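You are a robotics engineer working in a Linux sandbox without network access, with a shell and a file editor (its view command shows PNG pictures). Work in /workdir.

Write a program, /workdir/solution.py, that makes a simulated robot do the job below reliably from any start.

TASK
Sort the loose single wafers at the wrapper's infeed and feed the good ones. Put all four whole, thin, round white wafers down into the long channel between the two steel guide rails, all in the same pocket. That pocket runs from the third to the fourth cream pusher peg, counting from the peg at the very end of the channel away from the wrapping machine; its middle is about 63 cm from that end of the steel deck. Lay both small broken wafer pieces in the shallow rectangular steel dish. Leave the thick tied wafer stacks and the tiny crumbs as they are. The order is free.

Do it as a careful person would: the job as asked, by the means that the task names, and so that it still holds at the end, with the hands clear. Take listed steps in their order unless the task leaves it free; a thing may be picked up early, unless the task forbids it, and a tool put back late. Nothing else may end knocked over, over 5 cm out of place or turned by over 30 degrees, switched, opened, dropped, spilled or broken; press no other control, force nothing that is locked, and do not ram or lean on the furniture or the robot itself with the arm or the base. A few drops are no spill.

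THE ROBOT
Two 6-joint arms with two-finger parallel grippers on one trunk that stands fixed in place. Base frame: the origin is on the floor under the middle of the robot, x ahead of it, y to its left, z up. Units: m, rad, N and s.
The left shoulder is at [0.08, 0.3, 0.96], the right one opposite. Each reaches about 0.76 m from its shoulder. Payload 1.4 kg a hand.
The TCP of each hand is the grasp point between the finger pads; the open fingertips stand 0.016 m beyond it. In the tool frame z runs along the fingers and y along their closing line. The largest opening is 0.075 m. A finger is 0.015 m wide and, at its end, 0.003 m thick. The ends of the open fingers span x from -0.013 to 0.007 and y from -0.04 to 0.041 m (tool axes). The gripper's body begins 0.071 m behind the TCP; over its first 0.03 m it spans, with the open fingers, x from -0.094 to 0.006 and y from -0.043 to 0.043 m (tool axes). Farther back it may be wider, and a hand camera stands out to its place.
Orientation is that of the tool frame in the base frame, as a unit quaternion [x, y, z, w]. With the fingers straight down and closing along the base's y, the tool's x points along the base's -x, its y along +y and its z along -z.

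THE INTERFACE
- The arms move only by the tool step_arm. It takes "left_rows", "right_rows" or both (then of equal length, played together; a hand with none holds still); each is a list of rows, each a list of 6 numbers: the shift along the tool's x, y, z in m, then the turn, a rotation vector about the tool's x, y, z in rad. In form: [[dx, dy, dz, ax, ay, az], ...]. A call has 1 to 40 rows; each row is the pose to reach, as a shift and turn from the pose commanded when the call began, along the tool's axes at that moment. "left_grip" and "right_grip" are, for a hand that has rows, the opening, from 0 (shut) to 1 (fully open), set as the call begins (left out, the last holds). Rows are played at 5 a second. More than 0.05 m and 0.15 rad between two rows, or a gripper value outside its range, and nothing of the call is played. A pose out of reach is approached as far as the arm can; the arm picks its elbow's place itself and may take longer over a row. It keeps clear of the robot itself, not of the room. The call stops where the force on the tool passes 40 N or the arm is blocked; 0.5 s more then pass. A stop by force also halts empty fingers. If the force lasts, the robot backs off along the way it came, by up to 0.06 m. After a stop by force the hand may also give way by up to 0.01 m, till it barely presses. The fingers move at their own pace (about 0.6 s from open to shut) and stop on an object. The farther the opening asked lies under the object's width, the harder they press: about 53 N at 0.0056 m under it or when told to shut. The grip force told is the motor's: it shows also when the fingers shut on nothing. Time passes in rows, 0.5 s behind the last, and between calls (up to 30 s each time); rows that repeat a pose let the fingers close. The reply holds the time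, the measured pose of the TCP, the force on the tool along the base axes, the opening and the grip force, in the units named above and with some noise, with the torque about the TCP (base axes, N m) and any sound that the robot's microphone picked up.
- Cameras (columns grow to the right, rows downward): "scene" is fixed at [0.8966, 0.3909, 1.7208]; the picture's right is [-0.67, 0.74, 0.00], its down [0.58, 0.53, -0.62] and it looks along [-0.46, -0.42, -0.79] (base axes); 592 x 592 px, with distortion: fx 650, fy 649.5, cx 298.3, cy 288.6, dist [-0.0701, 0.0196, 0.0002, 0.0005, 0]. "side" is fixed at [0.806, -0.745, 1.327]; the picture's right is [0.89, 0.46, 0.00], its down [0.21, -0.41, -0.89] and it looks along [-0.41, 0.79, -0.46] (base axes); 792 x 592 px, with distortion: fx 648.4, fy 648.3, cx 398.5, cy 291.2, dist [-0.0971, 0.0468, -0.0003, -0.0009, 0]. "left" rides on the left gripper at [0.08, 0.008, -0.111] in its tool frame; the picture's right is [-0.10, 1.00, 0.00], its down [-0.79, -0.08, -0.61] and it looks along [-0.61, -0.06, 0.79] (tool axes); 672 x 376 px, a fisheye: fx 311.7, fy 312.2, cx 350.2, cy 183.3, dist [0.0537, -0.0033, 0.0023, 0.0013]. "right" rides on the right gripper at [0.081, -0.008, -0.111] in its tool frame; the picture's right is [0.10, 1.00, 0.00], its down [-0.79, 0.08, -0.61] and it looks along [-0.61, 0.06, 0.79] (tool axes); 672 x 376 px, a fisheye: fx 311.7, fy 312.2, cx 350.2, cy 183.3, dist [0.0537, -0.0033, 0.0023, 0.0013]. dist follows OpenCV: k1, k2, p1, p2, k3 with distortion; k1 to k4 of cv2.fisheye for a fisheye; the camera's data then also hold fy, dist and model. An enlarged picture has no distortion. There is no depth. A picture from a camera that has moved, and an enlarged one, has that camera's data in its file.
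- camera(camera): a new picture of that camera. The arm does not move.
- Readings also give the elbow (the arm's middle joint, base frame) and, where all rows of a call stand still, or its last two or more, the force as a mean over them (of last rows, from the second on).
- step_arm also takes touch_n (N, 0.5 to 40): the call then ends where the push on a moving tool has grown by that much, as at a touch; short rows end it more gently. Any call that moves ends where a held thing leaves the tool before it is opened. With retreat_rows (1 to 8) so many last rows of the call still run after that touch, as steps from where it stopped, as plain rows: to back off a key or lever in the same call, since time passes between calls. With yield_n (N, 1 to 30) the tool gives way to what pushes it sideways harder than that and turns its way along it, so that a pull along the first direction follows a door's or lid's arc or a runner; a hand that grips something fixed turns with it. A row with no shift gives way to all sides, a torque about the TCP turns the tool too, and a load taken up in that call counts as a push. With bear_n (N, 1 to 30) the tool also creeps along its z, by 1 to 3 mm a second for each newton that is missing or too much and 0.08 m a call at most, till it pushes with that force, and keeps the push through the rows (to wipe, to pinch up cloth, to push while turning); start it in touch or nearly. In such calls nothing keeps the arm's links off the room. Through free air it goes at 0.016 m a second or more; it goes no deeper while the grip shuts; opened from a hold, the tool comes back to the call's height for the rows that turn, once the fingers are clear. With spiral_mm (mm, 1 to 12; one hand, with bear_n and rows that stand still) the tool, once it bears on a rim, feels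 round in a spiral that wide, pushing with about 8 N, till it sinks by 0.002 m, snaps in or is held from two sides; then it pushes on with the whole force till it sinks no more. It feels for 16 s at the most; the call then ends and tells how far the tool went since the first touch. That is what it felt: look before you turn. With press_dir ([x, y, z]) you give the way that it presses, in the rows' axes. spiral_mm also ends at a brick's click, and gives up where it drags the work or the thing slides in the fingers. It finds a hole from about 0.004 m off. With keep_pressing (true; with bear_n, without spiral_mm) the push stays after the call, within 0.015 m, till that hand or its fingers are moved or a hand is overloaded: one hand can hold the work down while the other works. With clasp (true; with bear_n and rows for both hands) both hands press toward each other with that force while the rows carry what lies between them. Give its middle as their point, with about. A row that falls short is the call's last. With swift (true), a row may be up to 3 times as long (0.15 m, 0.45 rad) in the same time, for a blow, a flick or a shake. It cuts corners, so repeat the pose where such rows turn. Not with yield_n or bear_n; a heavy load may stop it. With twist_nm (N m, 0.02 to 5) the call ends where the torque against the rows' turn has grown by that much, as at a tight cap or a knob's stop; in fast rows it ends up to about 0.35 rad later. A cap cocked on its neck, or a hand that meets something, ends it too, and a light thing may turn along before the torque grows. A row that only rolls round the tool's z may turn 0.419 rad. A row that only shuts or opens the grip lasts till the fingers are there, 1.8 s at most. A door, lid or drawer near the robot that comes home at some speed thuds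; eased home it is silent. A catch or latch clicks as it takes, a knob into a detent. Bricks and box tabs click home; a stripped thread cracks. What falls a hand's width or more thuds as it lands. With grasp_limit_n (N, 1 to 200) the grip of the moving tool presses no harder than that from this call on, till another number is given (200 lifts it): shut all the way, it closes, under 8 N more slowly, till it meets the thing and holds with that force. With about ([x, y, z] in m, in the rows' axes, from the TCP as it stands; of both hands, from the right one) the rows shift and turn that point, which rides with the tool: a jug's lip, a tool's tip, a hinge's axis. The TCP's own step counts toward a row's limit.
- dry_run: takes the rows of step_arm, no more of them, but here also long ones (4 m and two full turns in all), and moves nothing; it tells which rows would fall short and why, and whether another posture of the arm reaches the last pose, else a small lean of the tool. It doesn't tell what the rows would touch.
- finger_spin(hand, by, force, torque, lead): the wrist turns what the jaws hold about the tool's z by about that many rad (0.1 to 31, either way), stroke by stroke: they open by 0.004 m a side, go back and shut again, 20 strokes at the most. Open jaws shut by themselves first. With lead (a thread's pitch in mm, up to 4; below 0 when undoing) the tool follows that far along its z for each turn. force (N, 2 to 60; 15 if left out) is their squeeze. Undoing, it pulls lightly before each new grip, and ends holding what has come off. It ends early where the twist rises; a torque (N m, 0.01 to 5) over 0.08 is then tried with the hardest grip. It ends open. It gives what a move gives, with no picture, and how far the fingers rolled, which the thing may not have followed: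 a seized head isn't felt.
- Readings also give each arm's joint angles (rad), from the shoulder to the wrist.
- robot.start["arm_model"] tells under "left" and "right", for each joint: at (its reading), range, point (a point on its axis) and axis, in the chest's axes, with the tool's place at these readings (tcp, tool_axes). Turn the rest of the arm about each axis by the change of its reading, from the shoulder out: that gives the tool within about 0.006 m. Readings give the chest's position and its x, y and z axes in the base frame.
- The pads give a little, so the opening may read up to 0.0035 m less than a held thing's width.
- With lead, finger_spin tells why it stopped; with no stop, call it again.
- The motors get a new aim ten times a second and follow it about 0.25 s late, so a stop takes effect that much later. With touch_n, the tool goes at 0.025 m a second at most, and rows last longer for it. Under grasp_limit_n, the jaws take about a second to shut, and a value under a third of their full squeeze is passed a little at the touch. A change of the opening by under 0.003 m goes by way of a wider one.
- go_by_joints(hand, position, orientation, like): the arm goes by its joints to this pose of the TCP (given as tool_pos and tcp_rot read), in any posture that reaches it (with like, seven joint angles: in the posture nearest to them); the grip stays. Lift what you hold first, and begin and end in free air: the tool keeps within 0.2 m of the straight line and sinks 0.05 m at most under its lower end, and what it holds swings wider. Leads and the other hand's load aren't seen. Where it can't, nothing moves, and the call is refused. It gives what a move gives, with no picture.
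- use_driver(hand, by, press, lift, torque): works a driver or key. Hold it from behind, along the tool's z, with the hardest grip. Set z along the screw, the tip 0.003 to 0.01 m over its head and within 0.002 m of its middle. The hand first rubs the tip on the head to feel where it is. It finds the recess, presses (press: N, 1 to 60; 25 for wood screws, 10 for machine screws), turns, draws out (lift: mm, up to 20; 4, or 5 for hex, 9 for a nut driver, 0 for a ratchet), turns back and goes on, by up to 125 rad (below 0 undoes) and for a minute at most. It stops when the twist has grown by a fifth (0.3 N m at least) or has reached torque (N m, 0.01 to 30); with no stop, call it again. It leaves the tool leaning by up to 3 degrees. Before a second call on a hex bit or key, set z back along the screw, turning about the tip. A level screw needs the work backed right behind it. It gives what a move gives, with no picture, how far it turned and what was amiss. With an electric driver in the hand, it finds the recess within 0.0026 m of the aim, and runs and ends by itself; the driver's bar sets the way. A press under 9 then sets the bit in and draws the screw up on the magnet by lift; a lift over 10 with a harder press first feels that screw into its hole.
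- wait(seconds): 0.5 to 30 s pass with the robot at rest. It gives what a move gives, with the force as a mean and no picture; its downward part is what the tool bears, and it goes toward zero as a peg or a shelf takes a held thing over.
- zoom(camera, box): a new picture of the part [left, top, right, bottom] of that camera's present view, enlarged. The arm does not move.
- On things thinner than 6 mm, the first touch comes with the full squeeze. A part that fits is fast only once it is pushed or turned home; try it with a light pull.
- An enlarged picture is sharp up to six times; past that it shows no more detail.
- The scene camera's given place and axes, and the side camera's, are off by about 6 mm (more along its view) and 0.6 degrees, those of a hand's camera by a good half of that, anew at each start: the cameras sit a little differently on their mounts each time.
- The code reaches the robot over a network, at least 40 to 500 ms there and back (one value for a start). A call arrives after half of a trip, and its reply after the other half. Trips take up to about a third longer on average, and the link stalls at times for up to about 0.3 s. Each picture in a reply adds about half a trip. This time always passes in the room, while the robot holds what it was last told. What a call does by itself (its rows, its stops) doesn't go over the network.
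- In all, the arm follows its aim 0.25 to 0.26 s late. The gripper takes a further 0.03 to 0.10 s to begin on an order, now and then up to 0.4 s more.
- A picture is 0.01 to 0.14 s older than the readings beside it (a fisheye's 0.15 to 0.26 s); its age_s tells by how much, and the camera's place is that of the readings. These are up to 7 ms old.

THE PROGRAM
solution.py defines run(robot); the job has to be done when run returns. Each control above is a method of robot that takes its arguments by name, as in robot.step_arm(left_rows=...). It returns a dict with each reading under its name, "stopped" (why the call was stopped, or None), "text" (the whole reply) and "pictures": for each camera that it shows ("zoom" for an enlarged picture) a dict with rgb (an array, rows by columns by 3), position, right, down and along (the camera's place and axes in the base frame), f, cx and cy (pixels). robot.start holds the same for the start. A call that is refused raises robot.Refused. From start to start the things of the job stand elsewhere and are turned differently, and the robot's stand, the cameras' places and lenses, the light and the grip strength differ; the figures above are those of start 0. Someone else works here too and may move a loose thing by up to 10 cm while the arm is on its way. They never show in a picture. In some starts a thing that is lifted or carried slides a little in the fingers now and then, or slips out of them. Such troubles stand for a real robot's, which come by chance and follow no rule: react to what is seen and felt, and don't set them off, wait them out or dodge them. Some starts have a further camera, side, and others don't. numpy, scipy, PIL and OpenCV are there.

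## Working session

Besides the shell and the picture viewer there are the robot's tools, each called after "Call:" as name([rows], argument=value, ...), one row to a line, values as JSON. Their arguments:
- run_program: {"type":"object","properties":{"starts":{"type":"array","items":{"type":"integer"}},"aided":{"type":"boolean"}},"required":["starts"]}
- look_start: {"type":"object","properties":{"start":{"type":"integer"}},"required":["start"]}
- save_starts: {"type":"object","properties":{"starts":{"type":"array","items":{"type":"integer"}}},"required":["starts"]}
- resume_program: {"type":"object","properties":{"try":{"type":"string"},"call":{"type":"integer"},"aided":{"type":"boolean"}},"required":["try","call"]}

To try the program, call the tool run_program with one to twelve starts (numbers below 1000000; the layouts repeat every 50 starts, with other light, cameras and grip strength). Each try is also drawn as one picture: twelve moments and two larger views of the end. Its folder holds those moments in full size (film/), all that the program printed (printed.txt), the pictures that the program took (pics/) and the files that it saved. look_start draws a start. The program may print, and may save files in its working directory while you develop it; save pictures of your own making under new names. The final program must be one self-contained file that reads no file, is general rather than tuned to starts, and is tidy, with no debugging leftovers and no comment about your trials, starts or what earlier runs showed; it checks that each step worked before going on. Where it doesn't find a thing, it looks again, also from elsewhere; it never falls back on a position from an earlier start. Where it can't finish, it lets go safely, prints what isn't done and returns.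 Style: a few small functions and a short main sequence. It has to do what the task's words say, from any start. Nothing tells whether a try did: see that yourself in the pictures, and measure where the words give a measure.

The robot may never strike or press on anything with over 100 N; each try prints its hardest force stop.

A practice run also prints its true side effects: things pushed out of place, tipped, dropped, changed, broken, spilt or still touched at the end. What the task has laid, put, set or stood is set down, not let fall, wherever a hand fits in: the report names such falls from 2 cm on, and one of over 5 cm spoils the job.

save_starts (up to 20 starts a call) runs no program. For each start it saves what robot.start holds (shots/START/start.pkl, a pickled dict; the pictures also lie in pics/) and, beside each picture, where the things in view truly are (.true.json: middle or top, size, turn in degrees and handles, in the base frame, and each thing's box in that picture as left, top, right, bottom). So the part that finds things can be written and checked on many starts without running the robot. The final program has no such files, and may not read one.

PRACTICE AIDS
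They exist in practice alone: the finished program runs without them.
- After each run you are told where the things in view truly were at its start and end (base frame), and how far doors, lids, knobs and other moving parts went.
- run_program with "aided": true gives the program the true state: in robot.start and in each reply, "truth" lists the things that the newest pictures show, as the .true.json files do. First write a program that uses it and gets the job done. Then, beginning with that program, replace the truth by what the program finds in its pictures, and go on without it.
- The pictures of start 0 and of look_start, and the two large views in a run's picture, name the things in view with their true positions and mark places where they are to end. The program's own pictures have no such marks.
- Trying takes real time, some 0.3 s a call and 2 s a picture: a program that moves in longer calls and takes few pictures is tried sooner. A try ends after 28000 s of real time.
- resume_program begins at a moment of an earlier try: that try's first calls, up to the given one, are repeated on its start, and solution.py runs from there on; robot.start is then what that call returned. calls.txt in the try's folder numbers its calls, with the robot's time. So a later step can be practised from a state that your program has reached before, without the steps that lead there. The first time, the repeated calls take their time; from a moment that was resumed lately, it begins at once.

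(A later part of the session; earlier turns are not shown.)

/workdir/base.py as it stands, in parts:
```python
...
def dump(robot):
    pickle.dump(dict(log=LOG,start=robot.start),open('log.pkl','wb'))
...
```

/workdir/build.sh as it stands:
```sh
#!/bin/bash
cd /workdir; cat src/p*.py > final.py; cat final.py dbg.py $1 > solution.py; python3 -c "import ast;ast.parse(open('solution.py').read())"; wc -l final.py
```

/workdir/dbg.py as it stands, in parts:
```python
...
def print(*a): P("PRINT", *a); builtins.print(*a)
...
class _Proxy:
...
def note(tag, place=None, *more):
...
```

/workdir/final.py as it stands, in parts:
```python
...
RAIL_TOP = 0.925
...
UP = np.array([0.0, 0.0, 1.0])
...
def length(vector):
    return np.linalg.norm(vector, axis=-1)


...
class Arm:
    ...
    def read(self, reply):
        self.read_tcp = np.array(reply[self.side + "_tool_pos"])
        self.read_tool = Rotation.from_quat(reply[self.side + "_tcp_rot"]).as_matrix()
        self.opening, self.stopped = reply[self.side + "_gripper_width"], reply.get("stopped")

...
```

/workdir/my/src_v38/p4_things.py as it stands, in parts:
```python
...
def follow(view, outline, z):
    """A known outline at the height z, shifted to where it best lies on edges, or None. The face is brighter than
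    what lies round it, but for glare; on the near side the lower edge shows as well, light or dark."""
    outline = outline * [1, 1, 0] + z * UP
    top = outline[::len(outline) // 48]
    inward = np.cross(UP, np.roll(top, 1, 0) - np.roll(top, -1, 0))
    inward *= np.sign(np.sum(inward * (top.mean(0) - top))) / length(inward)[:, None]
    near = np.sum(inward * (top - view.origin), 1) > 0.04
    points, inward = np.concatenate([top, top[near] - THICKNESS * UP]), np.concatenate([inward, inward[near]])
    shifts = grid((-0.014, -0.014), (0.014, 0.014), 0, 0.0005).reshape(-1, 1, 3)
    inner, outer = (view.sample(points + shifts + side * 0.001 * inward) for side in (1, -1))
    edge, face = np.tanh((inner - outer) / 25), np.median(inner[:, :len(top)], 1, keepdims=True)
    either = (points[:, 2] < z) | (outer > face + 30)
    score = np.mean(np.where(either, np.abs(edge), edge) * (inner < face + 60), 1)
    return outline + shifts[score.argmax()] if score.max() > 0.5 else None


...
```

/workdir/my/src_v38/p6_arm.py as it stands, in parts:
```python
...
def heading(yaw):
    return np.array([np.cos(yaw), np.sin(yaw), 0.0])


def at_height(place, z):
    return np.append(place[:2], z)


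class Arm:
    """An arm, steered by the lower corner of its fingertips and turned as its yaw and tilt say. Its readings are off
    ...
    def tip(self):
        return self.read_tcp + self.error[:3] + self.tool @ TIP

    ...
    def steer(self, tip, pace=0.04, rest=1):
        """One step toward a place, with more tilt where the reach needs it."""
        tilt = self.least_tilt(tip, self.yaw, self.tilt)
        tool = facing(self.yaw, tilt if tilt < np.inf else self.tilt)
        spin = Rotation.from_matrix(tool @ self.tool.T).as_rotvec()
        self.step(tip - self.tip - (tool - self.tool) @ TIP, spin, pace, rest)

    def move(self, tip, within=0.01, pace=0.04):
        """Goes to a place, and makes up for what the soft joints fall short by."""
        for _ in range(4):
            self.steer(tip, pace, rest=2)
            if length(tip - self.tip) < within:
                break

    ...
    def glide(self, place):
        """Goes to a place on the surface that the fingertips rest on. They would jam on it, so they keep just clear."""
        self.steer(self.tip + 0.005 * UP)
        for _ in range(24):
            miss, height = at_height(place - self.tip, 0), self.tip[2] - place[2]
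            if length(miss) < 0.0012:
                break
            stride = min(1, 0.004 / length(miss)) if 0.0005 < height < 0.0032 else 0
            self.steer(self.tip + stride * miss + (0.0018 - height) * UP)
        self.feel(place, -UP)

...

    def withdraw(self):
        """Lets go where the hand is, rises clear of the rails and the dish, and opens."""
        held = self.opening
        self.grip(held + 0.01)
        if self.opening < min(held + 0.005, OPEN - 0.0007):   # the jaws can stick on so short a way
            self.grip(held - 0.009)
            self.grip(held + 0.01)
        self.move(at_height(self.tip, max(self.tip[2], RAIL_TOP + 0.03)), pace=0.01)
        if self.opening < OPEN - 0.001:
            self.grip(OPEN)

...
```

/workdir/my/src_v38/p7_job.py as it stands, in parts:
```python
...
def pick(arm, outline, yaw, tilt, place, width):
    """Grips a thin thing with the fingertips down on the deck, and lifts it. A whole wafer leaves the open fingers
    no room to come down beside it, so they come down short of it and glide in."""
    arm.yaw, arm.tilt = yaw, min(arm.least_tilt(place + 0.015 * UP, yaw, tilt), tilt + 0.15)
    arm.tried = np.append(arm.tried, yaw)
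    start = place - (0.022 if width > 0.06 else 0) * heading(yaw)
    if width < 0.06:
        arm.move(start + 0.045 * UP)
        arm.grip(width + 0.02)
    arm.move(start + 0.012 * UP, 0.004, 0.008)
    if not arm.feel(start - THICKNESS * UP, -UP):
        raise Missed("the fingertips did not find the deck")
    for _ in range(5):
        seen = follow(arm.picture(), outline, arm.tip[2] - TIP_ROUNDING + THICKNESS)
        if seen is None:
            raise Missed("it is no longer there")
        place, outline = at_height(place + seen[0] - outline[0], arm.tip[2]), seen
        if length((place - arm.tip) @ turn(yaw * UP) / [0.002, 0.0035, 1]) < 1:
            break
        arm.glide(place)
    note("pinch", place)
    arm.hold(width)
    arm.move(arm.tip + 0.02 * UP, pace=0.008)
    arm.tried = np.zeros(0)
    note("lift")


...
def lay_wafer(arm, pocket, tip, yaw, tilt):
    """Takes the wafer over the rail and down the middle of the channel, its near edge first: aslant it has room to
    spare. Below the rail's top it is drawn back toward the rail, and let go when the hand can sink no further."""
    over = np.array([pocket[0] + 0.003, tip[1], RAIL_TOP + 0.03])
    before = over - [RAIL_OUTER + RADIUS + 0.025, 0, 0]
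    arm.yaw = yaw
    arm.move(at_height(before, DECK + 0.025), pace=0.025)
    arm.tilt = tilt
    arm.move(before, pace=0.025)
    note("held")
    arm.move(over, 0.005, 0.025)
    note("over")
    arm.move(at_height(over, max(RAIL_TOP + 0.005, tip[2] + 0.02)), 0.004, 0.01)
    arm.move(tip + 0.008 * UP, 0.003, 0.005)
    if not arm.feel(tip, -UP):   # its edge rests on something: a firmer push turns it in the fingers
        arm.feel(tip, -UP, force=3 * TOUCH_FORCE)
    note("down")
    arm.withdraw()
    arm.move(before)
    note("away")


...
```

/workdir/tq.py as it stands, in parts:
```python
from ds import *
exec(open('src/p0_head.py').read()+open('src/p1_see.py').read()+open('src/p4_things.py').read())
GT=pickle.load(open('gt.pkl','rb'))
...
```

View /workdir/my/m.png

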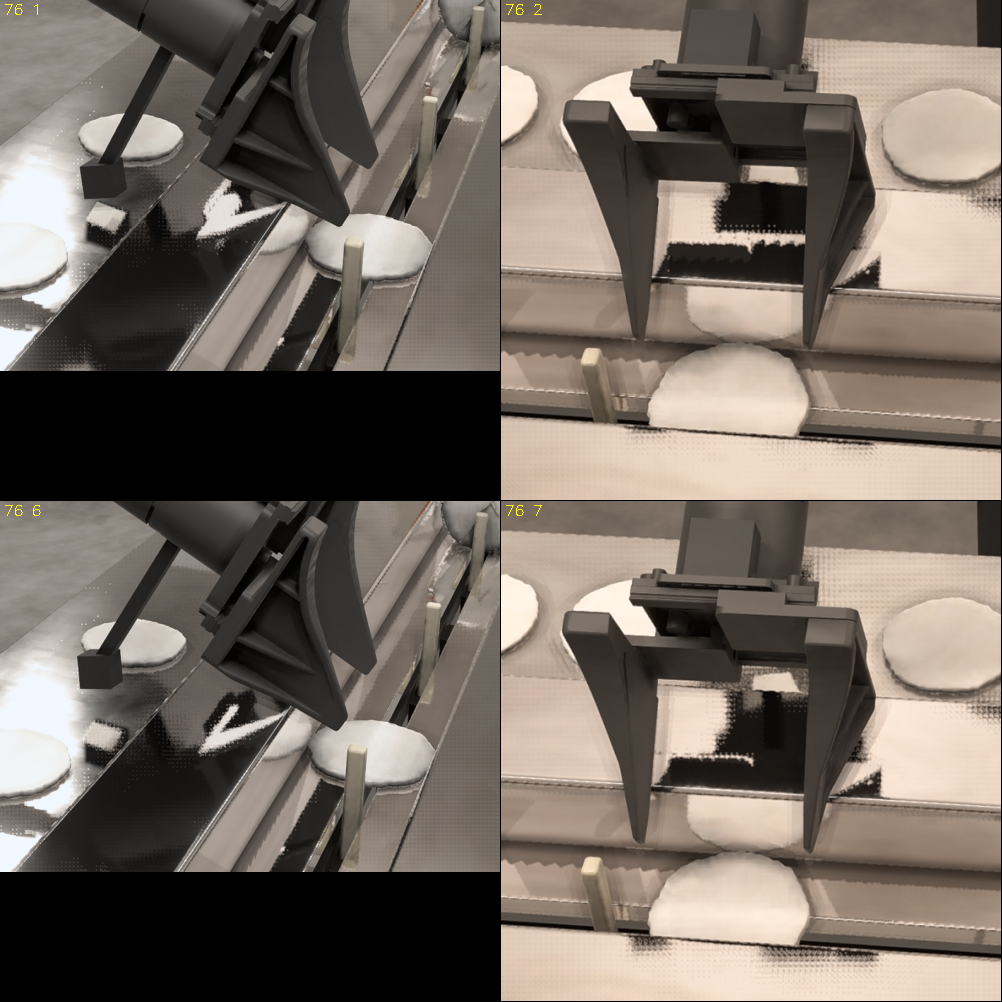

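```bash
cd /workdir; cat > wd.py <<'E'
import re,sys,glob,numpy as np
for run in sys.argv[1:]:
  for d in sorted(glob.glob(f'runs/{run}_start*')):
    L=open(d+'/out.txt').read().split('\n'); out=[]
    for i,l in enumerate(L):
        if l.startswith('NOTE down'):
            z0=None; seq=[]
            for m in L[i+1:i+12]:
                if m.startswith('NOTE away'): break
                if 'withdraw' not in m: continue
                g=re.search(r'by\[[^\]]*\] \[(\S+) (\S+) (\S+)\] y\S+ t(\S+) .* F\[([^\]]*)\]',m)
                if not g: continue
                x,y,z=map(float,g.groups()[:3])
                if z0 is None: z0=z;x0=x;t0=g.group(4)
                if 'move<' in m: seq.append('%+.0f/%+.0f%s'%(z-z0,x-x0,'!' if 'STOP' in m else ''))
            out.append('t%s '%t0+' '.join(seq))
    print(d[5:],' | '.join(out))
E
python3 wd.py 038 037 036 035 2>&1 | head -60
```

```text
038_start100 t62 +21/-6 +46/-1 | t62 +31/-5 +35/-2 | t63 +32/-6 +42/+2 | t63 +21/-7 +45/+0
038_start19 t57 +42/-4 +48/-2 | t56 +32/-5 +52/-1 | t56 +32/-9 +46/-2 | t56 +30/-12 +41/-5
038_start20 t56 +31/-6 +54/+0 | t56 +30/-5 +55/-0 | t57 +18/-11 +64/-1 +55/-1 | t56 +26/-9 +41/-3 +57/+2
038_start21 t56 +43/-3 +54/-1 | t56 +36/-4 +49/-0 | t56 +34/-2 +52/+0 | t57 +30/-8 +43/-1 +52/-0
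038_start22 t56 +33/-6 +50/-0 | t57 +32/-10 +48/-2 | t56 +32/-6 +46/-1 | t57 +12/-14 +62/-1 +44/-1
038_start23 t65 +19/-4 +42/-1 | t65 +21/-6 +41/-0 | t65 +20/-6 +38/-1 | t65 +33/-3
038_start25 t56 +41/-7 +50/-2 | t56 +41/-4 +49/-2 | t57 +40/-7 +48/-2 | t56 +32/-10 +42/-2
038_start27 t56 +31/-4 +56/+1 | t56 +32/-3 +48/-2 | t57 +37/-8 +46/-3 | t55 +20/-7 +49/-3
038_start54 t63 +18/-5 +42/-2 | t64 +15/-4 +48/+0 | t64 +19/-5 +49/+1 | t64 +16/-7 +39/-1
038_start56 t63 +22/-4 +47/-1 | t63 +18/-5 +56/+2 | t64 +43/-2 | t63 +20/-6 +35/-1 +55/+1
038_start62 t69 +4/-5 +7/-10 +30/-6 | t67 +0/+1 +15/-9 +30/-1 | t68 +2/-2 +11/-11 +31/-2 | t69 -1/-3 +24/-1
038_start76 t65 +2/-0 +4/+0 +3/+3! +3/-0 | t65 +6/-8 +26/-7 +40/-1 | t65 +2/-0 +4/-0 +115/-6 +39/-6 | t65 +5/-7 +38/-2
037_start11 
037_start12 
037_start13 
037_start14 
037_start16 
037_start17 
037_start19 
037_start23 
037_start5 
037_start76 
036_start12 t69 +3/-4 +14/-7 +30/-1 | t73 -8/-3 +1/-3 +25/+0 | t69 +2/-2 +12/-8 +26/-3
036_start24 t57 +42/-8 +48/-2 | t58 +49/-4 | t56 +44/-5 | t56 +43/-7 +48/-2
036_start76 t66 +2/-1 +3/-0 +90/-6 +62/-0 | t66 +14/-8 +34/-2 | t66 +2/-0 +66/-3 +48/-2 | t65 +12/-9 +32/-3
036_start9 t62 +20/-5 +48/+0 | t63 +14/-6 +46/-0 | t63 +15/-7 +66/-1 +43/-1 | t64 +6/-10 +70/-1 +44/+0
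035_start111 t65 +21/-5 +17/-2 +48/+1 | t66 +28/-5 +42/+0 | t66 +21/-7 +19/-2 +47/-0 | t65 +21/-6 +21/-2 +43/+0
035_start12 t66 +2/-3 +18/-9 +35/-2 | t66 +2/-4 +22/-6 +38/-1 | t67 +2/-2 +31/-4 | t66 +3/-4 +19/-7 +37/-0
035_start23 t65 +17/-6 +38/-1 | t66 +11/-8 +62/-0 +48/-0 | t65 +17/-5 +42/+0 | t65 +17/-5 +34/-0
035_start26 t66 +8/-11 +36/-1 | t66 +7/-11 +31/-5 +41/-1 | t64 +6/-8 +34/-5 | t66 +8/-12 +32/-4 +40/-0
035_start28 t65 +25/-6 +28/-2 +58/+1 +46/+0 | t65 +22/-4 +42/-1 | t66 +17/-4 +42/+0 | t66 +18/-4 +32/-1 +55/+2 +42/-2
```

```bash
cd /workdir; grep -n "STOP" runs/038_start100/out.txt | cut -c1-200; awk '/STOP/{if(!f){f=NR}} {a[NR]=$0} END{for(i=f-62;i<f+8;i++)print substr(a[i],1,150)}' runs/038_start100/out.txt
```

```text
332:333 r glide<pick by[-4 -1 -1] [561.2 -24.8 883.6] y15 t30 r0.1 w75.0 F[0 0 0] s[-2.2 -0.2 -1.6] t0 STOP stopped in row 2 (right hand): the force on the tool passed its limit at 40 N (the readings 
271 r grip<hold by[0 0 0] [556.8 -311.3 880.6] y-0 t30 r-0.0 w72.5 F[-3 0 3] s[0.2 1.3 1.4] t0  
272 r move<pick by[0 0 20] [554.9 -310.8 889.9] y-0 t29 r-0.1 w72.5 F[-5 0 -1] s[1.1 0.8 1.1] t1  
273 r move<pick by[2 0 11] [555.3 -311.0 895.1] y-0 t29 r-0.1 w72.5 F[-1 0 -1] s[0.7 1.0 0.9] t1  
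NOTE lift s[0.7 1.0 0.9] t1 tip [555.3 -311.0 895.1] w72.5
274 r move<lay_wafer by[23 191 12] [582.7 -117.8 914.7] y0 t31 r0.1 w72.5 F[-8 -4 -2] s[-0.7 -0.2 2.3] t1  
275 r move<lay_wafer by[-3 -1 -10] [580.6 -119.0 906.9] y-0 t30 r-0.0 w72.5 F[-4 -2 -2] s[-0.6 1.0 2.1] t0  
276 r move<lay_wafer by[-9 0 45] [580.0 -121.6 942.2] y-0 t58 r0.0 w72.5 F[5 1 -1] s[-2.0 -1.4 0.8] t28  
277 r move<lay_wafer by[-1 2 13] [580.2 -119.4 955.7] y0 t60 r-0.0 w72.5 F[5 2 1] s[-2.2 -1.6 0.3] t30  
NOTE held s[-2.2 -1.6 0.3] t30 tip [580.2 -119.4 955.7] w72.5
278 r move<lay_wafer by[171 0 -2] [750.4 -118.1 973.9] y-1 t68 r0.4 w72.5 F[-9 -3 -1] s[-2.4 3.1 -0.9] t37  
279 r move<lay_wafer by[3 -1 -19] [752.6 -117.3 954.1] y0 t66 r-0.1 w72.5 F[-2 0 0] s[-2.6 3.3 -1.1] t35  
NOTE over s[-2.0 -43.0 2.0] t0 s[-3.0 -46.0 7.0] t0 s[0.0 -41.0 73.0] t35 tip [752.6 -117.3 954.1] w72.5
280 r move<lay_wafer by[0 -2 -24] [751.7 -120.1 922.2] y0 t64 r-0.5 w72.5 F[3 2 2] s[-3.7 4.1 -40.2] t0 s[-4.7 1.1 -35.2] t0 s[-2.7 3.1 -1.2] t34  
281 r move<lay_wafer by[1 1 8] [754.4 -119.7 935.6] y0 t65 r0.1 w72.5 F[-8 -2 -1] s[-6.4 3.7 -53.6] t0 s[-7.4 0.7 -48.6] t0 s[-2.4 2.7 -0.6] t34  
282 r move<lay_wafer by[-2 1 -6] [751.8 -119.6 917.8] y0 t64 r-0.3 w72.5 F[4 1 1] s[-3.8 3.6 -35.8] t0 s[-4.8 0.6 -30.8] t0 s[-2.8 2.6 -1.8] t33  
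283 r move<lay_wafer by[1 0 12] [754.4 -118.6 938.2] y-0 t65 r0.2 w72.5 F[-5 -2 -1] s[-6.4 2.6 -56.2] t0 s[-7.4 -0.4 -51.2] t0 s[-2.4 1.6 -1.2] t35  
284 r move<lay_wafer by[-12 -1 -24] [744.4 -120.0 909.9] y-0 t61 r-0.1 w72.4 F[6 1 0] s[3.6 4.0 -27.9] t0 s[1.6 1.0 -22.9] t1 s[-2.4 2.0 -0.9] t29  
285 r move<lay_wafer by[-2 1 4] [742.9 -118.7 914.6] y-0 t61 r-0.0 w72.4 F[2 0 0] s[5.1 2.7 -32.6] t0 s[3.1 -0.3 -27.6] t0 s[-1.9 -0.3 -1.6] t33  
286 r feel<lay_wafer by[0 0 0] [746.0 -117.6 907.8] y-0 t63 r0.6 w72.4 F[9 2 3] s[3.0 1.6 -24.8] t1 s[1.0 -0.4 -19.8] t3 s[-1.0 -0.4 -0.8] t27  
NOTE down s[-1.0 -43.0 3.0] t1 s[-3.0 -45.0 8.0] t3 s[-5.0 -45.0 27.0] t27 tip [746.0 -117.6 907.8] w72.4
287 r grip<withdraw by[0 0 0] [746.2 -117.7 907.8] y-0 t63 r0.7 w75.0 F[8 2 3] s[2.8 1.7 -25.8] t0 s[0.8 -0.3 -20.8] t0 s[0.8 -0.3 -16.8] t0  
288 r move<withdraw by[0 0 47] [740.0 -117.9 940.2] y-0 t62 r0.0 w75.0 F[-3 -2 0] s[9.0 1.9 -58.2] t0 s[7.0 -0.1 -53.2] t0 s[7.0 -0.1 -49.2] t0  
289 r move<withdraw by[6 0 14] [748.3 -116.8 949.6] y0 t64 r-0.0 w75.0 F[1 0 0] s[-1.3 -1.2 -58.6] t0  
290 r move<lay_wafer by[-168 -2 6] [579.0 -120.0 951.6] y0 t59 r-0.9 w75.0 F[6 2 1]   
NOTE away s[-1.0 -43.0 2.0] t0 s[-3.0 -45.0 7.0] t0 s[-3.0 -45.0 11.0] t0 tip [579.0 -120.0 951.6] w75.0
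FLAT 0.95
292 r move<hover by[-49 83 -21] [519.4 -38.2 939.6] y14 t26 r0.2 w75.0 F[-4 -2 -2]   
293 r move<hover by[-1 1 -11] [517.8 -37.1 929.5] y14 t25 r0.2 w75.0 F[0 -1 0] s[34.2 8.1 -47.5] t0  
295 LOOK r hover<pick_wafer err[0.2 -1.5 -0.2] [ 1.7  0.7 -1.9] mount[0.9 0.6 -5.7] seen [551.9 -28.6] (3.3s)
296 r move<pick by[8 3 -33] [528.8 -33.5 883.6] y14 t28 r-0.2 w75.0 F[6 3 1] s[23.2 4.5 -1.6] t0  
297 r move<pick by[1 -1 12] [530.1 -33.2 896.0] y15 t30 r0.1 w75.0 F[7 4 1] s[21.9 4.2 -14.0] t0  
298 r feel<pick by[0 0 0] [530.9 -32.7 882.5] y15 t31 r0.0 w75.0 F[5 3 3] s[21.1 3.7 -0.5] t0  
299 r feel<pick by[0 0 0] [531.1 -32.9 882.1] y15 t31 r0.1 w75.0 F[5 3 5] s[20.9 3.9 -0.1] t0  
302 r glide<pick by[0 0 5] [529.4 -34.2 883.8] y15 t30 r-0.0 w75.0 F[-5 -4 -1] s[22.6 5.2 -1.8] t0  
303 r glide<pick by[4 1 0] [534.3 -32.3 884.9] y15 t30 r0.2 w75.0 F[-5 -2 -1] s[17.7 3.3 -2.9] t0  
304 r glide<pick by[4 1 -1] [538.5 -30.1 884.8] y15 t30 r-0.1 w75.0 F[-6 -4 -1] s[14.5 2.1 -2.8] t0  
305 r glide<pick by[4 0 -1] [542.2 -28.7 884.7] y14 t30 r-0.1 w75.0 F[-7 -4 -1] s[10.8 2.7 -2.7] t0  
306 r glide<pick by[4 0 -1] [547.1 -29.0 884.0] y14 t30 r0.2 w75.0 F[-1 0 1] s[6.9 4.0 -2.0] t0  
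307 r glide<pick by[4 0 0] [550.3 -30.5 882.9] y14 t30 r-0.1 w75.0 F[-5 -3 -1] s[4.7 3.5 -0.9] t0  
308 r glide<pick by[3 2 1] [552.6 -28.4 883.6] y15 t30 r0.0 w75.0 F[-6 -4 -2] s[2.4 1.4 -1.6] t0  
309 r feel<glide by[0 0 0] [554.3 -27.8 882.0] y15 t30 r0.2 w75.0 F[3 2 4] s[0.7 0.8 -0.0] t0  
312 r glide<pick by[0 0 5] [554.1 -28.1 882.1] y15 t30 r-0.0 w75.0 F[-7 -4 -1] s[0.9 1.1 -0.1] t0  
313 r glide<pick by[0 0 2] [553.7 -28.4 882.3] y14 t30 r-0.1 w75.0 F[-8 -4 -1] s[1.3 1.4 -0.3] t0  
314 r glide<pick by[0 0 2] [553.2 -28.7 882.5] y15 t29 r-0.2 w75.0 F[-6 -4 -1] s[1.8 1.7 -0.5] t0  
315 r glide<pick by[0 0 1] [554.1 -27.6 882.6] y15 t30 r0.0 w75.0 F[4 3 3] s[0.9 0.6 -0.6] t0  
316 r glide<pick by[2 1 1] [554.2 -27.6 882.6] y14 t30 r-0.0 w75.0 F[0 0 1] s[0.8 0.6 -0.6] t0  
317 r glide<pick by[2 1 1] [558.0 -25.7 888.4] y14 t31 r0.2 w75.0 F[-7 -4 -1] s[-3.0 -0.3 -6.4] t0  
318 r glide<pick by[0 0 -5] [557.7 -25.7 886.4] y14 t30 r0.1 w75.0 F[-7 -4 0] s[-2.7 -0.3 -4.4] t0  
319 r glide<pick by[0 0 -3] [558.8 -25.5 886.7] y14 t30 r0.2 w75.0 F[-1 0 2] s[-2.8 -0.5 -4.7] t0  
320 r glide<pick by[0 0 -3] [559.4 -25.7 885.9] y14 t30 r-0.1 w75.0 F[-10 -6 0] s[-2.4 -0.3 -3.9] t0  
321 r glide<pick by[0 0 -2] [559.5 -25.6 886.0] y14 t30 r-0.1 w75.0 F[-4 -2 2] s[-2.5 -0.4 -4.0] t0  
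322 r glide<pick by[0 0 -2] [559.8 -25.5 886.0] y14 t30 r-0.1 w75.0 F[0 0 3] s[-2.8 -0.5 -4.0] t0  
323 r glide<pick by[0 0 -2] [560.4 -25.3 885.7] y14 t30 r0.0 w75.0 F[-7 -2 2] s[-3.4 -0.7 -2.7] t1  
324 r glide<pick by[0 0 -2] [561.2 -24.9 885.4] y14 t30 r0.0 w75.0 F[-2 0 5] s[-3.2 -1.1 -2.4] t1  
325 r glide<pick by[0 0 -2] [561.5 -25.4 885.1] y14 t30 r-0.1 w75.0 F[-5 -2 4] s[-2.5 -0.6 -1.1] t2  
326 r glide<pick by[-4 -1 -1] [561.7 -25.3 885.1] y14 t30 r-0.1 w75.0 F[5 4 6] s[-2.7 -0.7 -0.1] t4  
327 r glide<pick by[-4 -1 -1] [561.9 -25.2 885.2] y14 t31 r-0.0 w75.0 F[4 3 8] s[-2.9 -0.8 -0.2] t4  
328 r glide<pick by[-3 -1 -1] [561.5 -25.2 885.3] y14 t31 r0.0 w75.0 F[-1 -1 3] s[-2.5 -0.8 -2.3] t1  
329 r glide<pick by[0 0 -1] [561.3 -25.4 885.5] y14 t30 r0.1 w75.0 F[-6 -3 3] s[-2.3 -0.6 -2.5] t1  
330 r glide<pick by[0 0 -2] [561.2 -25.4 885.3] y15 t30 r0.1 w75.0 F[-6 -3 2] s[-2.2 -0.6 -2.3] t2  
331 r glide<pick by[0 0 -1] [561.3 -25.4 885.3] y15 t30 r0.1 w75.0 F[-1 -1 5] s[-2.3 -0.6 -2.3] t2  
332 r glide<pick by[0 0 -1] [561.3 -25.3 885.1] y14 t30 r-0.0 w75.0 F[-6 -4 3] s[-2.3 -0.7 -1.1] t2  
333 r glide<pick by[-4 -1 -1] [561.2 -24.8 883.6] y15 t30 r0.1 w75.0 F[0 0 0] s[-2.2 -0.2 -1.6] t0 STOP stopped in row 2 (right hand): the force on th
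334 r glide<pick by[-4 -2 0] [560.8 -25.3 882.9] y15 t30 r0.2 w75.0 F[5 3 1] s[-1.8 0.3 -0.9] t0  
335 r glide<pick by[-4 -1 1] [560.1 -25.1 883.0] y15 t30 r0.1 w75.0 F[5 2 0] s[-1.1 0.1 -1.0] t0  
336 r glide<pick by[-3 -2 1] [555.9 -26.8 883.1] y14 t30 r0.1 w75.0 F[6 4 1] s[3.1 1.8 -1.1] t0  
337 r feel<glide by[0 0 0] [555.9 -26.9 882.3] y14 t30 r0.1 w75.0 F[8 5 4] s[3.1 1.9 -0.3] t0  
340 r glide<pick by[0 0 5] [551.0 -29.2 882.7] y14 t29 r-0.3 w75.0 F[-6 -4 -2] s[8.0 3.2 -0.7] t0  
341 r glide<pick by[0 0 1] [550.4 -29.7 882.7] y14 t29 r-0.2 w75.0 F[6 2 3] s[8.6 2.7 -0.7] t0  
342 r glide<pick by[0 0 1] [550.4 -29.6 882.7] y15 t30 r-0.1 w75.0 F[5 2 2] s[8.6 2.6 -0.7] t0  
```

```bash
cd /workdir; cat > ws.py <<'E'
import re,sys,glob,numpy as np
rows=[]
for d in sorted(glob.glob('runs/0[23]*_start*')):
    try: L=open(d+'/out.txt').read().split('\n')
    except: continue
    for i,l in enumerate(L):
        if l.startswith('WIDTH 7'):
            prev=[m for m in L[max(0,i-5):i] if re.match(r'\d+ [lr] (feel|glide)',m)]
            if not prev: continue
            g=re.search(r' y(\S+) t(\S+) .*? s\[(\S+) (\S+) (\S+)\]',prev[-1])
            if not g: continue
            yaw,t,x,y,z=map(float,g.groups()); c,s=np.cos(np.radians(yaw)),np.sin(np.radians(yaw))
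            al,ac=c*x+s*y,-s*x+c*y
            nxt=L[i+1:i+12]; ok=any(m.startswith('NOTE lift') for m in nxt[:7])
            # glides before
            n=0
            for m in L[i::-1]:
                if 'hover<' in m: break
                n+= 'feel<glide' in m
            rows.append((al,ac,t,ok,n,d))
A=np.array([r[:5] for r in rows],float); print(len(A))
for lo in range(-8,10):
    m=(A[:,0]>=lo)&(A[:,0]<lo+1)
    if m.any(): print(lo,m.sum(),int(A[m,3].sum()),'tilt',A[m,2].min(),A[m,2].max())
print([ (np.round(r[:3],1).tolist(),r[5][5:]) for r in rows if not r[3]])
print(np.bincount(A[:,4].astype(int)))
print(np.percentile(np.abs(A[:,1]),[50,90,99,100]))
E
python3 ws.py
```

```text
209
-8 1 1 tilt 42.0 42.0
-7 1 1 tilt 37.0 37.0
-6 1 1 tilt 25.0 25.0
-5 2 2 tilt 25.0 42.0
-4 3 3 tilt 25.0 34.0
-3 8 8 tilt 25.0 36.0
-2 12 12 tilt 25.0 41.0
-1 19 18 tilt 25.0 37.0
0 31 31 tilt 23.0 38.0
1 27 27 tilt 24.0 37.0
2 27 27 tilt 22.0 38.0
3 24 24 tilt 22.0 40.0
4 18 18 tilt 22.0 34.0
5 13 13 tilt 22.0 36.0
6 7 7 tilt 25.0 34.0
7 5 5 tilt 25.0 29.0
8 2 1 tilt 26.0 36.0
9 5 5 tilt 25.0 41.0
[([12.9, -6.1, 34.0], '033_start12'), ([13.7, -4.7, 36.0], '033_start12'), ([8.8, -2.8, 36.0], '033_start12'), ([10.7, 4.7, 34.0], '033_start12'), ([-1.0, -0.2, 30.0], '038_start100')]
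[  0 114  60  17   9   7   1   1]
[ 2.18225253  5.86489633  9.57121475 22.09941575]
```

```bash
cd /workdir; cat > gs.py <<'E'
import re,sys,glob,numpy as np
rows=[]
for d in sorted(glob.glob('runs/03[2-8]_start*')):
    try: L=open(d+'/out.txt').read().split('\n')
    except: continue
    n=0;dn=0;run=0;mx=0;mr=0;cum=0;mc=0
    for i,l in enumerate(L):
        g=re.match(r'\d+ [lr] glide<\w+ by\[(\S+) (\S+) (\S+)\]',l)
        if g:
            x,y,z=map(int,g.groups()); n+=1; cum+=z; mc=min(mc,cum)
            if x==0 and y==0 and z<0: dn+=1; run+=1; mr=max(mr,run)
            else: run=0
        elif 'feel<glide' in l and n:
            rows.append((n,dn,mr,mc,d[5:],l.split()[0])); n=dn=run=mr=cum=mc=0
A=np.array([r[:4] for r in rows]); print(len(A))
print('steps',np.bincount(A[:,0])); print('down',np.bincount(A[:,1])); print('run',np.bincount(A[:,2])); print('mincum',np.bincount(-A[:,3]))
print([r for r in rows if r[3]<-12 or r[0]>20])
E
python3 gs.py
```

```text
321
steps [ 0  1 11 18 17 22 29 42 43 36 23 20 16 13  8  8  5  1  2  1  1  0  2  0
  0  2]
down [226  52  25   9   4   1   1   0   1   0   0   0   2]
run [226  56  25   8   3   0   1   0   1   0   0   1]
mincum [305   4   3   2   3   1   1   0   0   0   0   0   0   0   0   1   0   0
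   1]
[(22, 5, 2, 0, '035_start111', '352'), (25, 12, 11, -15, '038_start100', '228'), (25, 12, 8, -18, '038_start100', '337'), (22, 6, 3, -4, '038_start23', '358')]
```

```bash
cd /workdir; awk '$1>=188 && $1<=245 || /LOOK|AIM|WIDTH/' runs/038_start100/out.txt | awk '/^18[89] /{f=1} f{print substr($0,1,140)} /^245 /{exit}'
```

```text
188 r glide<pick by[4 0 0] [546.8 -22.2 884.0] y15 t30 r0.0 w75.1 F[-6 -4 -2] s[11.2 5.2 -2.0] t0  
189 r glide<pick by[4 0 1] [549.7 -21.9 884.9] y14 t30 r-0.0 w75.1 F[-7 -3 -1] s[8.3 4.9 -2.9] t0  
190 r glide<pick by[4 0 0] [555.0 -21.7 884.3] y15 t30 r-0.0 w75.1 F[-6 -5 -1] s[3.0 4.7 -2.3] t0  
191 r glide<pick by[-1 0 0] [555.0 -21.8 884.2] y15 t30 r-0.0 w75.1 F[1 1 1] s[3.0 4.8 -2.2] t0  
192 r glide<pick by[-1 0 0] [554.5 -21.9 883.0] y15 t30 r-0.0 w75.1 F[6 2 2] s[3.5 3.9 -1.0] t0  
193 r feel<glide by[0 0 0] [554.6 -21.8 882.6] y15 t30 r0.1 w75.0 F[5 4 5] s[3.4 3.8 -0.6] t0  
196 r glide<pick by[0 0 5] [553.3 -22.2 882.5] y15 t30 r-0.0 w75.1 F[-10 -7 -2] s[4.7 4.2 -0.5] t0  
197 r glide<pick by[0 0 2] [552.6 -21.5 884.6] y15 t30 r-0.0 w75.1 F[-2 -1 0] s[5.4 3.5 -2.6] t0  
198 r glide<pick by[4 1 0] [555.5 -21.0 883.2] y15 t30 r0.0 w75.1 F[-7 -4 -1] s[2.5 3.0 -1.2] t0  
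199 r glide<pick by[3 0 1] [558.7 -19.7 884.5] y15 t30 r0.0 w75.1 F[-8 -5 -2] s[-0.7 2.7 -2.5] t0  
200 r feel<glide by[0 0 0] [559.9 -18.9 882.4] y15 t30 r0.1 w75.1 F[7 5 6] s[-1.9 1.9 -0.4] t0  
203 r glide<pick by[0 0 5] [559.9 -19.3 882.4] y15 t30 r0.1 w75.1 F[-1 -2 2] s[-1.9 2.3 -0.4] t0  
204 r glide<pick by[0 0 2] [559.3 -19.8 882.6] y15 t30 r0.0 w75.1 F[-8 -4 -1] s[-1.3 2.8 -0.6] t0  
205 r glide<pick by[0 0 1] [559.3 -19.8 882.7] y15 t30 r0.0 w75.1 F[-4 -2 0] s[-1.3 2.8 -0.7] t0  
206 r glide<pick by[-2 0 1] [559.1 -19.5 882.7] y15 t30 r0.0 w75.1 F[2 2 2] s[-1.1 2.5 -0.7] t0  
207 r glide<pick by[-2 0 1] [559.0 -18.5 883.0] y15 t30 r-0.0 w75.1 F[4 3 3] s[-1.0 1.5 -1.0] t0  
208 r glide<pick by[-1 -1 1] [559.0 -18.8 883.2] y15 t30 r0.0 w75.1 F[7 4 3] s[-1.0 1.8 -1.2] t0  
209 r glide<pick by[-1 -1 1] [558.8 -18.9 883.2] y15 t30 r0.0 w75.1 F[2 2 1] s[-0.8 1.9 -1.2] t0  
210 r glide<pick by[-1 -1 1] [553.0 -22.8 884.6] y15 t29 r-0.2 w75.1 F[-6 -3 -2] s[5.0 4.8 -2.6] t0  
211 r glide<pick by[3 2 -1] [555.5 -20.9 882.9] y15 t29 r-0.1 w75.1 F[3 2 2] s[2.5 2.9 -0.9] t0  
212 r glide<pick by[2 1 1] [556.1 -20.8 883.0] y15 t30 r0.0 w75.1 F[6 3 2] s[1.9 2.8 -1.0] t0  
213 r glide<pick by[1 1 1] [559.0 -18.5 890.4] y15 t30 r0.3 w75.1 F[-7 -3 -1] s[-1.0 0.5 -8.4] t0  
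214 r glide<pick by[0 0 -6] [559.9 -18.4 886.7] y15 t30 r0.2 w75.1 F[-5 -3 0] s[-1.9 0.4 -4.7] t0  
215 r glide<pick by[0 0 -3] [560.7 -18.0 887.0] y15 t30 r-0.0 w75.1 F[-6 -3 0] s[-1.7 0.0 -5.0] t0  
216 r glide<pick by[0 0 -3] [561.6 -17.8 886.5] y15 t30 r-0.1 w75.1 F[3 2 3] s[-1.6 -0.2 -3.5] t1  
217 r glide<pick by[0 0 -2] [562.3 -18.6 886.0] y14 t30 r-0.2 w75.1 F[-13 -8 0] s[-2.3 0.6 -4.0] t0  
218 r glide<pick by[0 0 -2] [562.5 -18.1 885.9] y15 t30 r-0.3 w75.1 F[-7 -3 2] s[-1.5 0.1 -2.9] t1  
219 r glide<pick by[0 0 -2] [563.0 -18.4 885.8] y15 t30 r-0.3 w75.1 F[1 1 5] s[-2.0 0.4 -2.8] t1  
220 r glide<pick by[0 0 -2] [562.8 -18.3 885.7] y15 t30 r-0.2 w75.1 F[-3 0 5] s[-1.8 0.3 -2.7] t2  
221 r glide<pick by[0 0 -2] [563.2 -18.2 885.6] y15 t30 r-0.2 w75.1 F[-5 -3 4] s[-2.2 0.2 -2.6] t2  
222 r glide<pick by[0 0 -2] [563.9 -18.3 885.5] y15 t30 r-0.1 w75.1 F[3 3 7] s[-1.9 0.3 -0.5] t4  
223 r glide<pick by[0 0 -1] [564.3 -18.2 885.5] y15 t30 r0.1 w75.1 F[4 2 8] s[-2.3 0.2 -0.5] t4  
224 r glide<pick by[0 0 -1] [564.6 -17.9 885.3] y14 t30 r0.1 w75.1 F[-2 -1 6] s[-1.6 -0.1 -0.3] t4  
225 r glide<pick by[-4 -1 -1] [564.6 -17.6 885.4] y15 t31 r0.2 w75.1 F[4 3 8] s[-1.6 -0.4 -0.4] t4  
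226 r glide<pick by[0 0 -1] [564.6 -17.7 885.2] y15 t30 r0.0 w75.1 F[-7 -4 4] s[-1.6 -0.3 -1.2] t4  
227 r glide<pick by[-4 -1 -1] [564.4 -17.4 885.3] y15 t30 r0.1 w75.1 F[-5 -3 4] s[-1.4 -0.6 -2.3] t2  
228 r feel<glide by[0 0 0] [564.6 -17.5 885.2] y15 t30 r0.1 w75.1 F[-3 0 5] s[-1.6 -0.5 -1.2] t2  
231 r glide<pick by[0 0 5] [564.6 -17.2 885.7] y15 t30 r-0.0 w75.1 F[-1 0 4] s[-1.6 -0.8 -2.7] t2  
232 r glide<pick by[0 0 1] [564.8 -17.6 885.8] y15 t30 r0.2 w75.1 F[-6 -4 3] s[-1.8 -0.4 -2.8] t1  
233 r glide<pick by[-3 -2 1] [563.9 -17.8 885.9] y15 t30 r0.0 w75.1 F[0 1 4] s[-0.9 -0.2 -2.9] t1  
234 r glide<pick by[-3 -2 1] [563.8 -18.5 886.1] y15 t31 r0.3 w75.1 F[7 4 5] s[-0.8 0.5 -3.1] t2  
235 r glide<pick by[-3 -1 1] [560.4 -19.7 886.0] y15 t30 r0.1 w75.1 F[1 0 3] s[-0.4 -0.3 -3.0] t1  
236 r feel<glide by[0 0 0] [560.7 -20.2 885.9] y15 t30 r-0.1 w75.1 F[8 5 7] s[-0.7 0.2 -1.9] t3  
239 r glide<pick by[0 0 5] [554.8 -23.0 885.7] y15 t28 r-0.2 w75.1 F[-5 -3 1] s[-0.8 0.0 -2.7] t0  
240 r glide<pick by[-1 0 2] [554.9 -22.5 885.9] y15 t29 r-0.1 w75.1 F[6 3 6] s[-0.9 -0.5 -0.9] t4  
241 r glide<pick by[0 0 2] [555.1 -22.8 886.3] y15 t30 r0.2 w75.1 F[6 3 5] s[-1.1 -0.2 -3.3] t2  
242 r feel<glide by[0 0 0] [554.9 -22.6 886.2] y15 t30 r0.2 w75.1 F[5 4 4] s[-0.9 -0.4 -3.2] t2  
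AIM [1.2 -0.3 -0.4]
WIDTH 74.0
243 r grip<hold by[0 0 0] [554.1 -22.2 886.3] y15 t30 r0.3 w64.5 F[-1 -1 2] s[-0.1 -1.8 -4.3] t0  
244 r grip<withdraw by[0 0 0] [553.8 -22.0 886.2] y15 t30 r0.5 w74.7 F[-3 -3 2] s[1.2 -6.0 -4.2] t0  
245 r move<withdraw by[-1 0 69] [546.3 -26.3 937.6] y15 t30 r-0.2 w74.7 F[-4 -2 -2] s[5.7 -2.7 -55.6] t0  
```

```bash
cd /workdir; python3 - <<'E'
import re
p='src/p6_arm.py'; s=open(p).read()
s=s.replace('''        self.steer(self.tip + 0.005 * UP)
        for _ in range(24):
            miss, height = at_height(place - self.tip, 0), self.tip[2] - place[2]
            if length(miss) < 0.0012:
                break
            stride = min(1, 0.004 / length(miss)) if 0.0005 < height < 0.0032 else 0
            self.steer(self.tip + stride * miss + (0.0018 - height) * UP)
''','''        raised = 0.005
        self.steer(self.tip + raised * UP)
        for _ in range(24):
            miss, height = at_height(place - self.tip, 0), self.tip[2] - place[2]
            raised += 0.0018 - height
            if length(miss) < 0.0012 or raised < -0.008:   # there, or bearing on something that lies in the way
                break
            stride = min(1, 0.004 / length(miss)) if 0.0005 < height < 0.0032 else 0
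            self.steer(self.tip + stride * miss + (0.0018 - height) * UP)
''')
s=s.replace('''    def withdraw(self):
''','''    def withdraw(self, ahead=0.0):
''')
s=s.replace('''self.move(at_height(self.tip, max(self.tip[2], RAIL_TOP + 0.03)), pace=0.01)''','''self.move(at_height(self.tip + [ahead, 0, 0], max(self.tip[2], RAIL_TOP + 0.03)), pace=0.01)''')
open(p,'w').write(s)
p='src/p7_job.py'; s=open(p).read()
s=s.replace('''    start = place - (0.022 if width > 0.06 else 0) * heading(yaw)
    if width < 0.06:
''','''    start, slack = place - 0.022 * heading(yaw), 0.005
    if width < 0.06:
        start, slack = place, 0.002
''')
s=s.replace("[0.002, 0.0035, 1]) < 1","[slack, 0.0035, 1]) < 1")
s=s.replace('''    note("down")
    arm.withdraw()
''','''    note("down")
    arm.withdraw(ahead=0.015)   # away from the rail's edge, on which the fingers can catch
''')
open(p,'w').write(s)
p='src/p4_things.py'; s=open(p).read()
s=s.replace("score.max() > 0.5 else None","score.max() > 0.45 else None")
open(p,'w').write(s)
E
cat > e22.py <<'E'

def run(robot):
    _S["robot"] = p = _Proxy(robot); _S["shots"] = ()
    arm = Arm(p, "right"); arm.error = np.array([-0.0012, 0, 0.0133, 0, np.radians(-3.2), np.radians(-5)])
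    arm.yaw, arm.tilt = np.radians(3), np.radians(64)
    arm.withdraw(0.015)
    arm.move(np.array([0.58, -0.12, 0.955]))
    pickle.dump(dict(log=_LOG, start=robot.start), open("log.pkl", "wb"))
E
grep PLAN runs/038_start76/out.txt; ./build.sh e22.py
```

```text
PLAN right [-14.0 -45.0 32.3] [ 3. 64.]
917 final.py
```

Call:
resume_program(try="038_start76", call=167, aided=true)

```text
start 76: the program ran to its end; ended at 302 s after 4 calls; force stops 0; side effects: none; picture: runs/040_start76/film.png
truly, at the start (base frame, m): broken wafer middle [0.542, 0.031, 0.882], turned -72.0 degrees; wafer dish top [0.555, 0.28, 0.883], turned 90.0 degrees; broken wafer middle [0.552, 0.098, 0.882], turned 96.0 degrees; single sago wafer middle [0.555, -0.04, 0.882], turned 90.0 degrees; tail feed pocket top [0.75, -0.073, 0.88], turned 90.0 degrees; single sago wafer middle [0.555, -0.13, 0.882], turned 90.0 degrees; single sago wafer middle [0.555, -0.22, 0.882], turned 90.0 degrees; single sago wafer middle [0.555, -0.31, 0.882], turned 90.0 degrees; steel wafer dish middle [0.555, 0.28, 0.892], turned 90.0 degrees; medium tied wafer stack middle [0.55, 0.6, 0.917], turned 90.0 degrees; fanned tied wafer stack middle [0.75, 0.304, 0.916], turned 90.0 degrees; chain pusher middle [0.75, 0.25, 0.882], slid to -0.0 (shut -0.104, open 0.004); chain carrier middle [0.746, 0.25, 0.794], slid to 0.0 (shut -0.89, open 1.223); chain carrier middle [0.746, -0.277, 0.794], slid to 0.0 (shut -0.363, open 1.749); chain pusher middle [0.75, -0.395, 0.882], slid to -0.0 (shut -0.104, open 0.004); chain pusher middle [0.75, -0.18, 0.882], slid to -0.0 (shut -0.104, open 0.004)
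truly, at the end (base frame, m): broken wafer middle [0.565, 0.233, 0.886], turned -92.0 degrees; wafer dish top [0.557, 0.286, 0.883], turned 90.0 degrees; broken wafer middle [0.521, 0.304, 0.886], turned 46.0 degrees; single sago wafer middle [0.555, -0.04, 0.882], turned 90.0 degrees; tail feed pocket top [0.75, -0.073, 0.88], turned 90.0 degrees; single sago wafer middle [0.746, -0.122, 0.882], turned 81.0 degrees; single sago wafer middle [0.555, -0.22, 0.882], turned 90.0 degrees; single sago wafer middle [0.555, -0.31, 0.882], turned 90.0 degrees; chain pusher middle [0.75, -0.18, 0.882], slid to -0.0 (shut -0.104, open 0.004); chain carrier middle [0.746, -0.18, 0.794], slid to 0.0 (shut -0.46, open 1.653); chain carrier middle [0.746, -0.062, 0.794], slid to 0.0 (shut -0.578, open 1.534); steel wafer dish middle [0.557, 0.286, 0.892], turned 90.0 degrees; chain pusher middle [0.75, 0.035, 0.882], slid to -0.0 (shut -0.104, open 0.004); chain carrier middle [0.746, -0.277, 0.794], slid to 0.0 (shut -0.363, open 1.749); chain carrier middle [0.746, 0.035, 0.794], slid to 0.0 (shut -0.675, open 1.438); chain pusher middle [0.75, -0.395, 0.882], slid to -0.0 (shut -0.104, open 0.004)
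truly, parts that move: chain pusher slides from -104 (shut) to 4 (open) mm: -0 at the start, -0 to -0 on the way, -0 at the end; chain carrier slides from -890 (shut) to 1223 (open) mm: 0 at the start, 0 to 0 on the way, 0 at the end; chain carrier slides from -363 (shut) to 1749 (open) mm: 0 at the start, 0 to 0 on the way, 0 at the end; chain carrier slides from -793 (shut) to 1320 (open) mm: 0 at the start, 0 to 0 on the way, 0 at the end; chain carrier slides from -675 (shut) to 1438 (open) mm: 0 at the start, 0 to 0 on the way, 0 at the end; chain carrier slides from -578 (shut) to 1534 (open) mm: 0 at the start, 0 to 0 on the way, 0 at the end; chain carrier slides from -460 (shut) to 1653 (open) mm: 0 at the start, 0 to 0 on the way, 0 at the end; sliding guide rail slides from 0 (shut) to 30 (open) mm: 0 at the start, 0 to 0 on the way, 0 at the end
```

```bash
cd /workdir; cat runs/040*/out.txt
```

```text
1 r grip<withdraw by[0 0 0] [742.1 -121.3 913.3] y2 t65 r-0.2 w75.0 F[9 1 2] s[3.9 -0.7 -31.3] t0  
2 r move<withdraw by[14 0 41] [743.0 -121.3 918.7] y4 t65 r-1.5 w75.0 F[-2 0 -2] s[3.0 -0.7 -36.7] t0  
3 r move<withdraw by[13 0 35] [757.2 -118.9 953.2] y3 t70 r-0.1 w75.0 F[2 0 -1]   
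4 r move by[-176 -1 3] [574.8 -123.1 949.1] y3 t64 r-0.4 w75.0 F[-3 -1 -3]   
```

```bash
cd /workdir; ./build.sh; cp -r src my/src_v41; cat sm.py | head -40
```

```text
917 final.py
import sys,re,glob
# compact summary of a run's out.txt
for d in sorted(glob.glob(f'runs/{sys.argv[1]}_*')):
    L=open(d+'/out.txt').read().split('\n'); o=[]; n=0
    for l in L:
        m=re.match(r'(\d+) ',l)
        if m: n=m.group(1)
        if l.startswith('PRINT'): o.append(f'<{n} '+l[6:].replace('A ','').replace(' was missed','').replace('Done: the whole wafers lie in the pocket and the broken pieces in the dish.','Done')+'>')
        elif l.startswith('CHANNEL'): o.append(l[8:].replace('felt ','f').replace('seen ','s'))
        elif l.startswith('FLAT'): o.append('F'+l[5:].replace('0.','.'))
        elif l.startswith('PLAN'): o.append(l[5:])
        elif 'STOP' in l: o.append(f'<{n} {l.split()[2]} '+l[l.index('STOP')+13:][:60]+'>')
        elif 'DISH' in l: o.append(f'<{n} {l.split()[2]} '+l[l.index('DISH'):-2]+'>')
        elif 'out of reach' in l and 'grip<' not in l: o.append(f'<{n} reach {l.split()[2]}>')
        elif l.startswith('NOTE down'):
            w=re.findall(r's\[(\S+) (\S+) (\S+)\] t(\d+)',l)
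            if w: w=max(w,key=lambda a:float(a[2])); o.append('D(%d,%d,%d t%s)'%(float(w[0]),float(w[1]),float(w[2]),w[3]))
        elif l.startswith('NOTE lift'): o.append('L'+l.split()[-1][1:])
        elif 'Error' in l: o.append(l)
    print(d[5:],n,' '.join(o))
```

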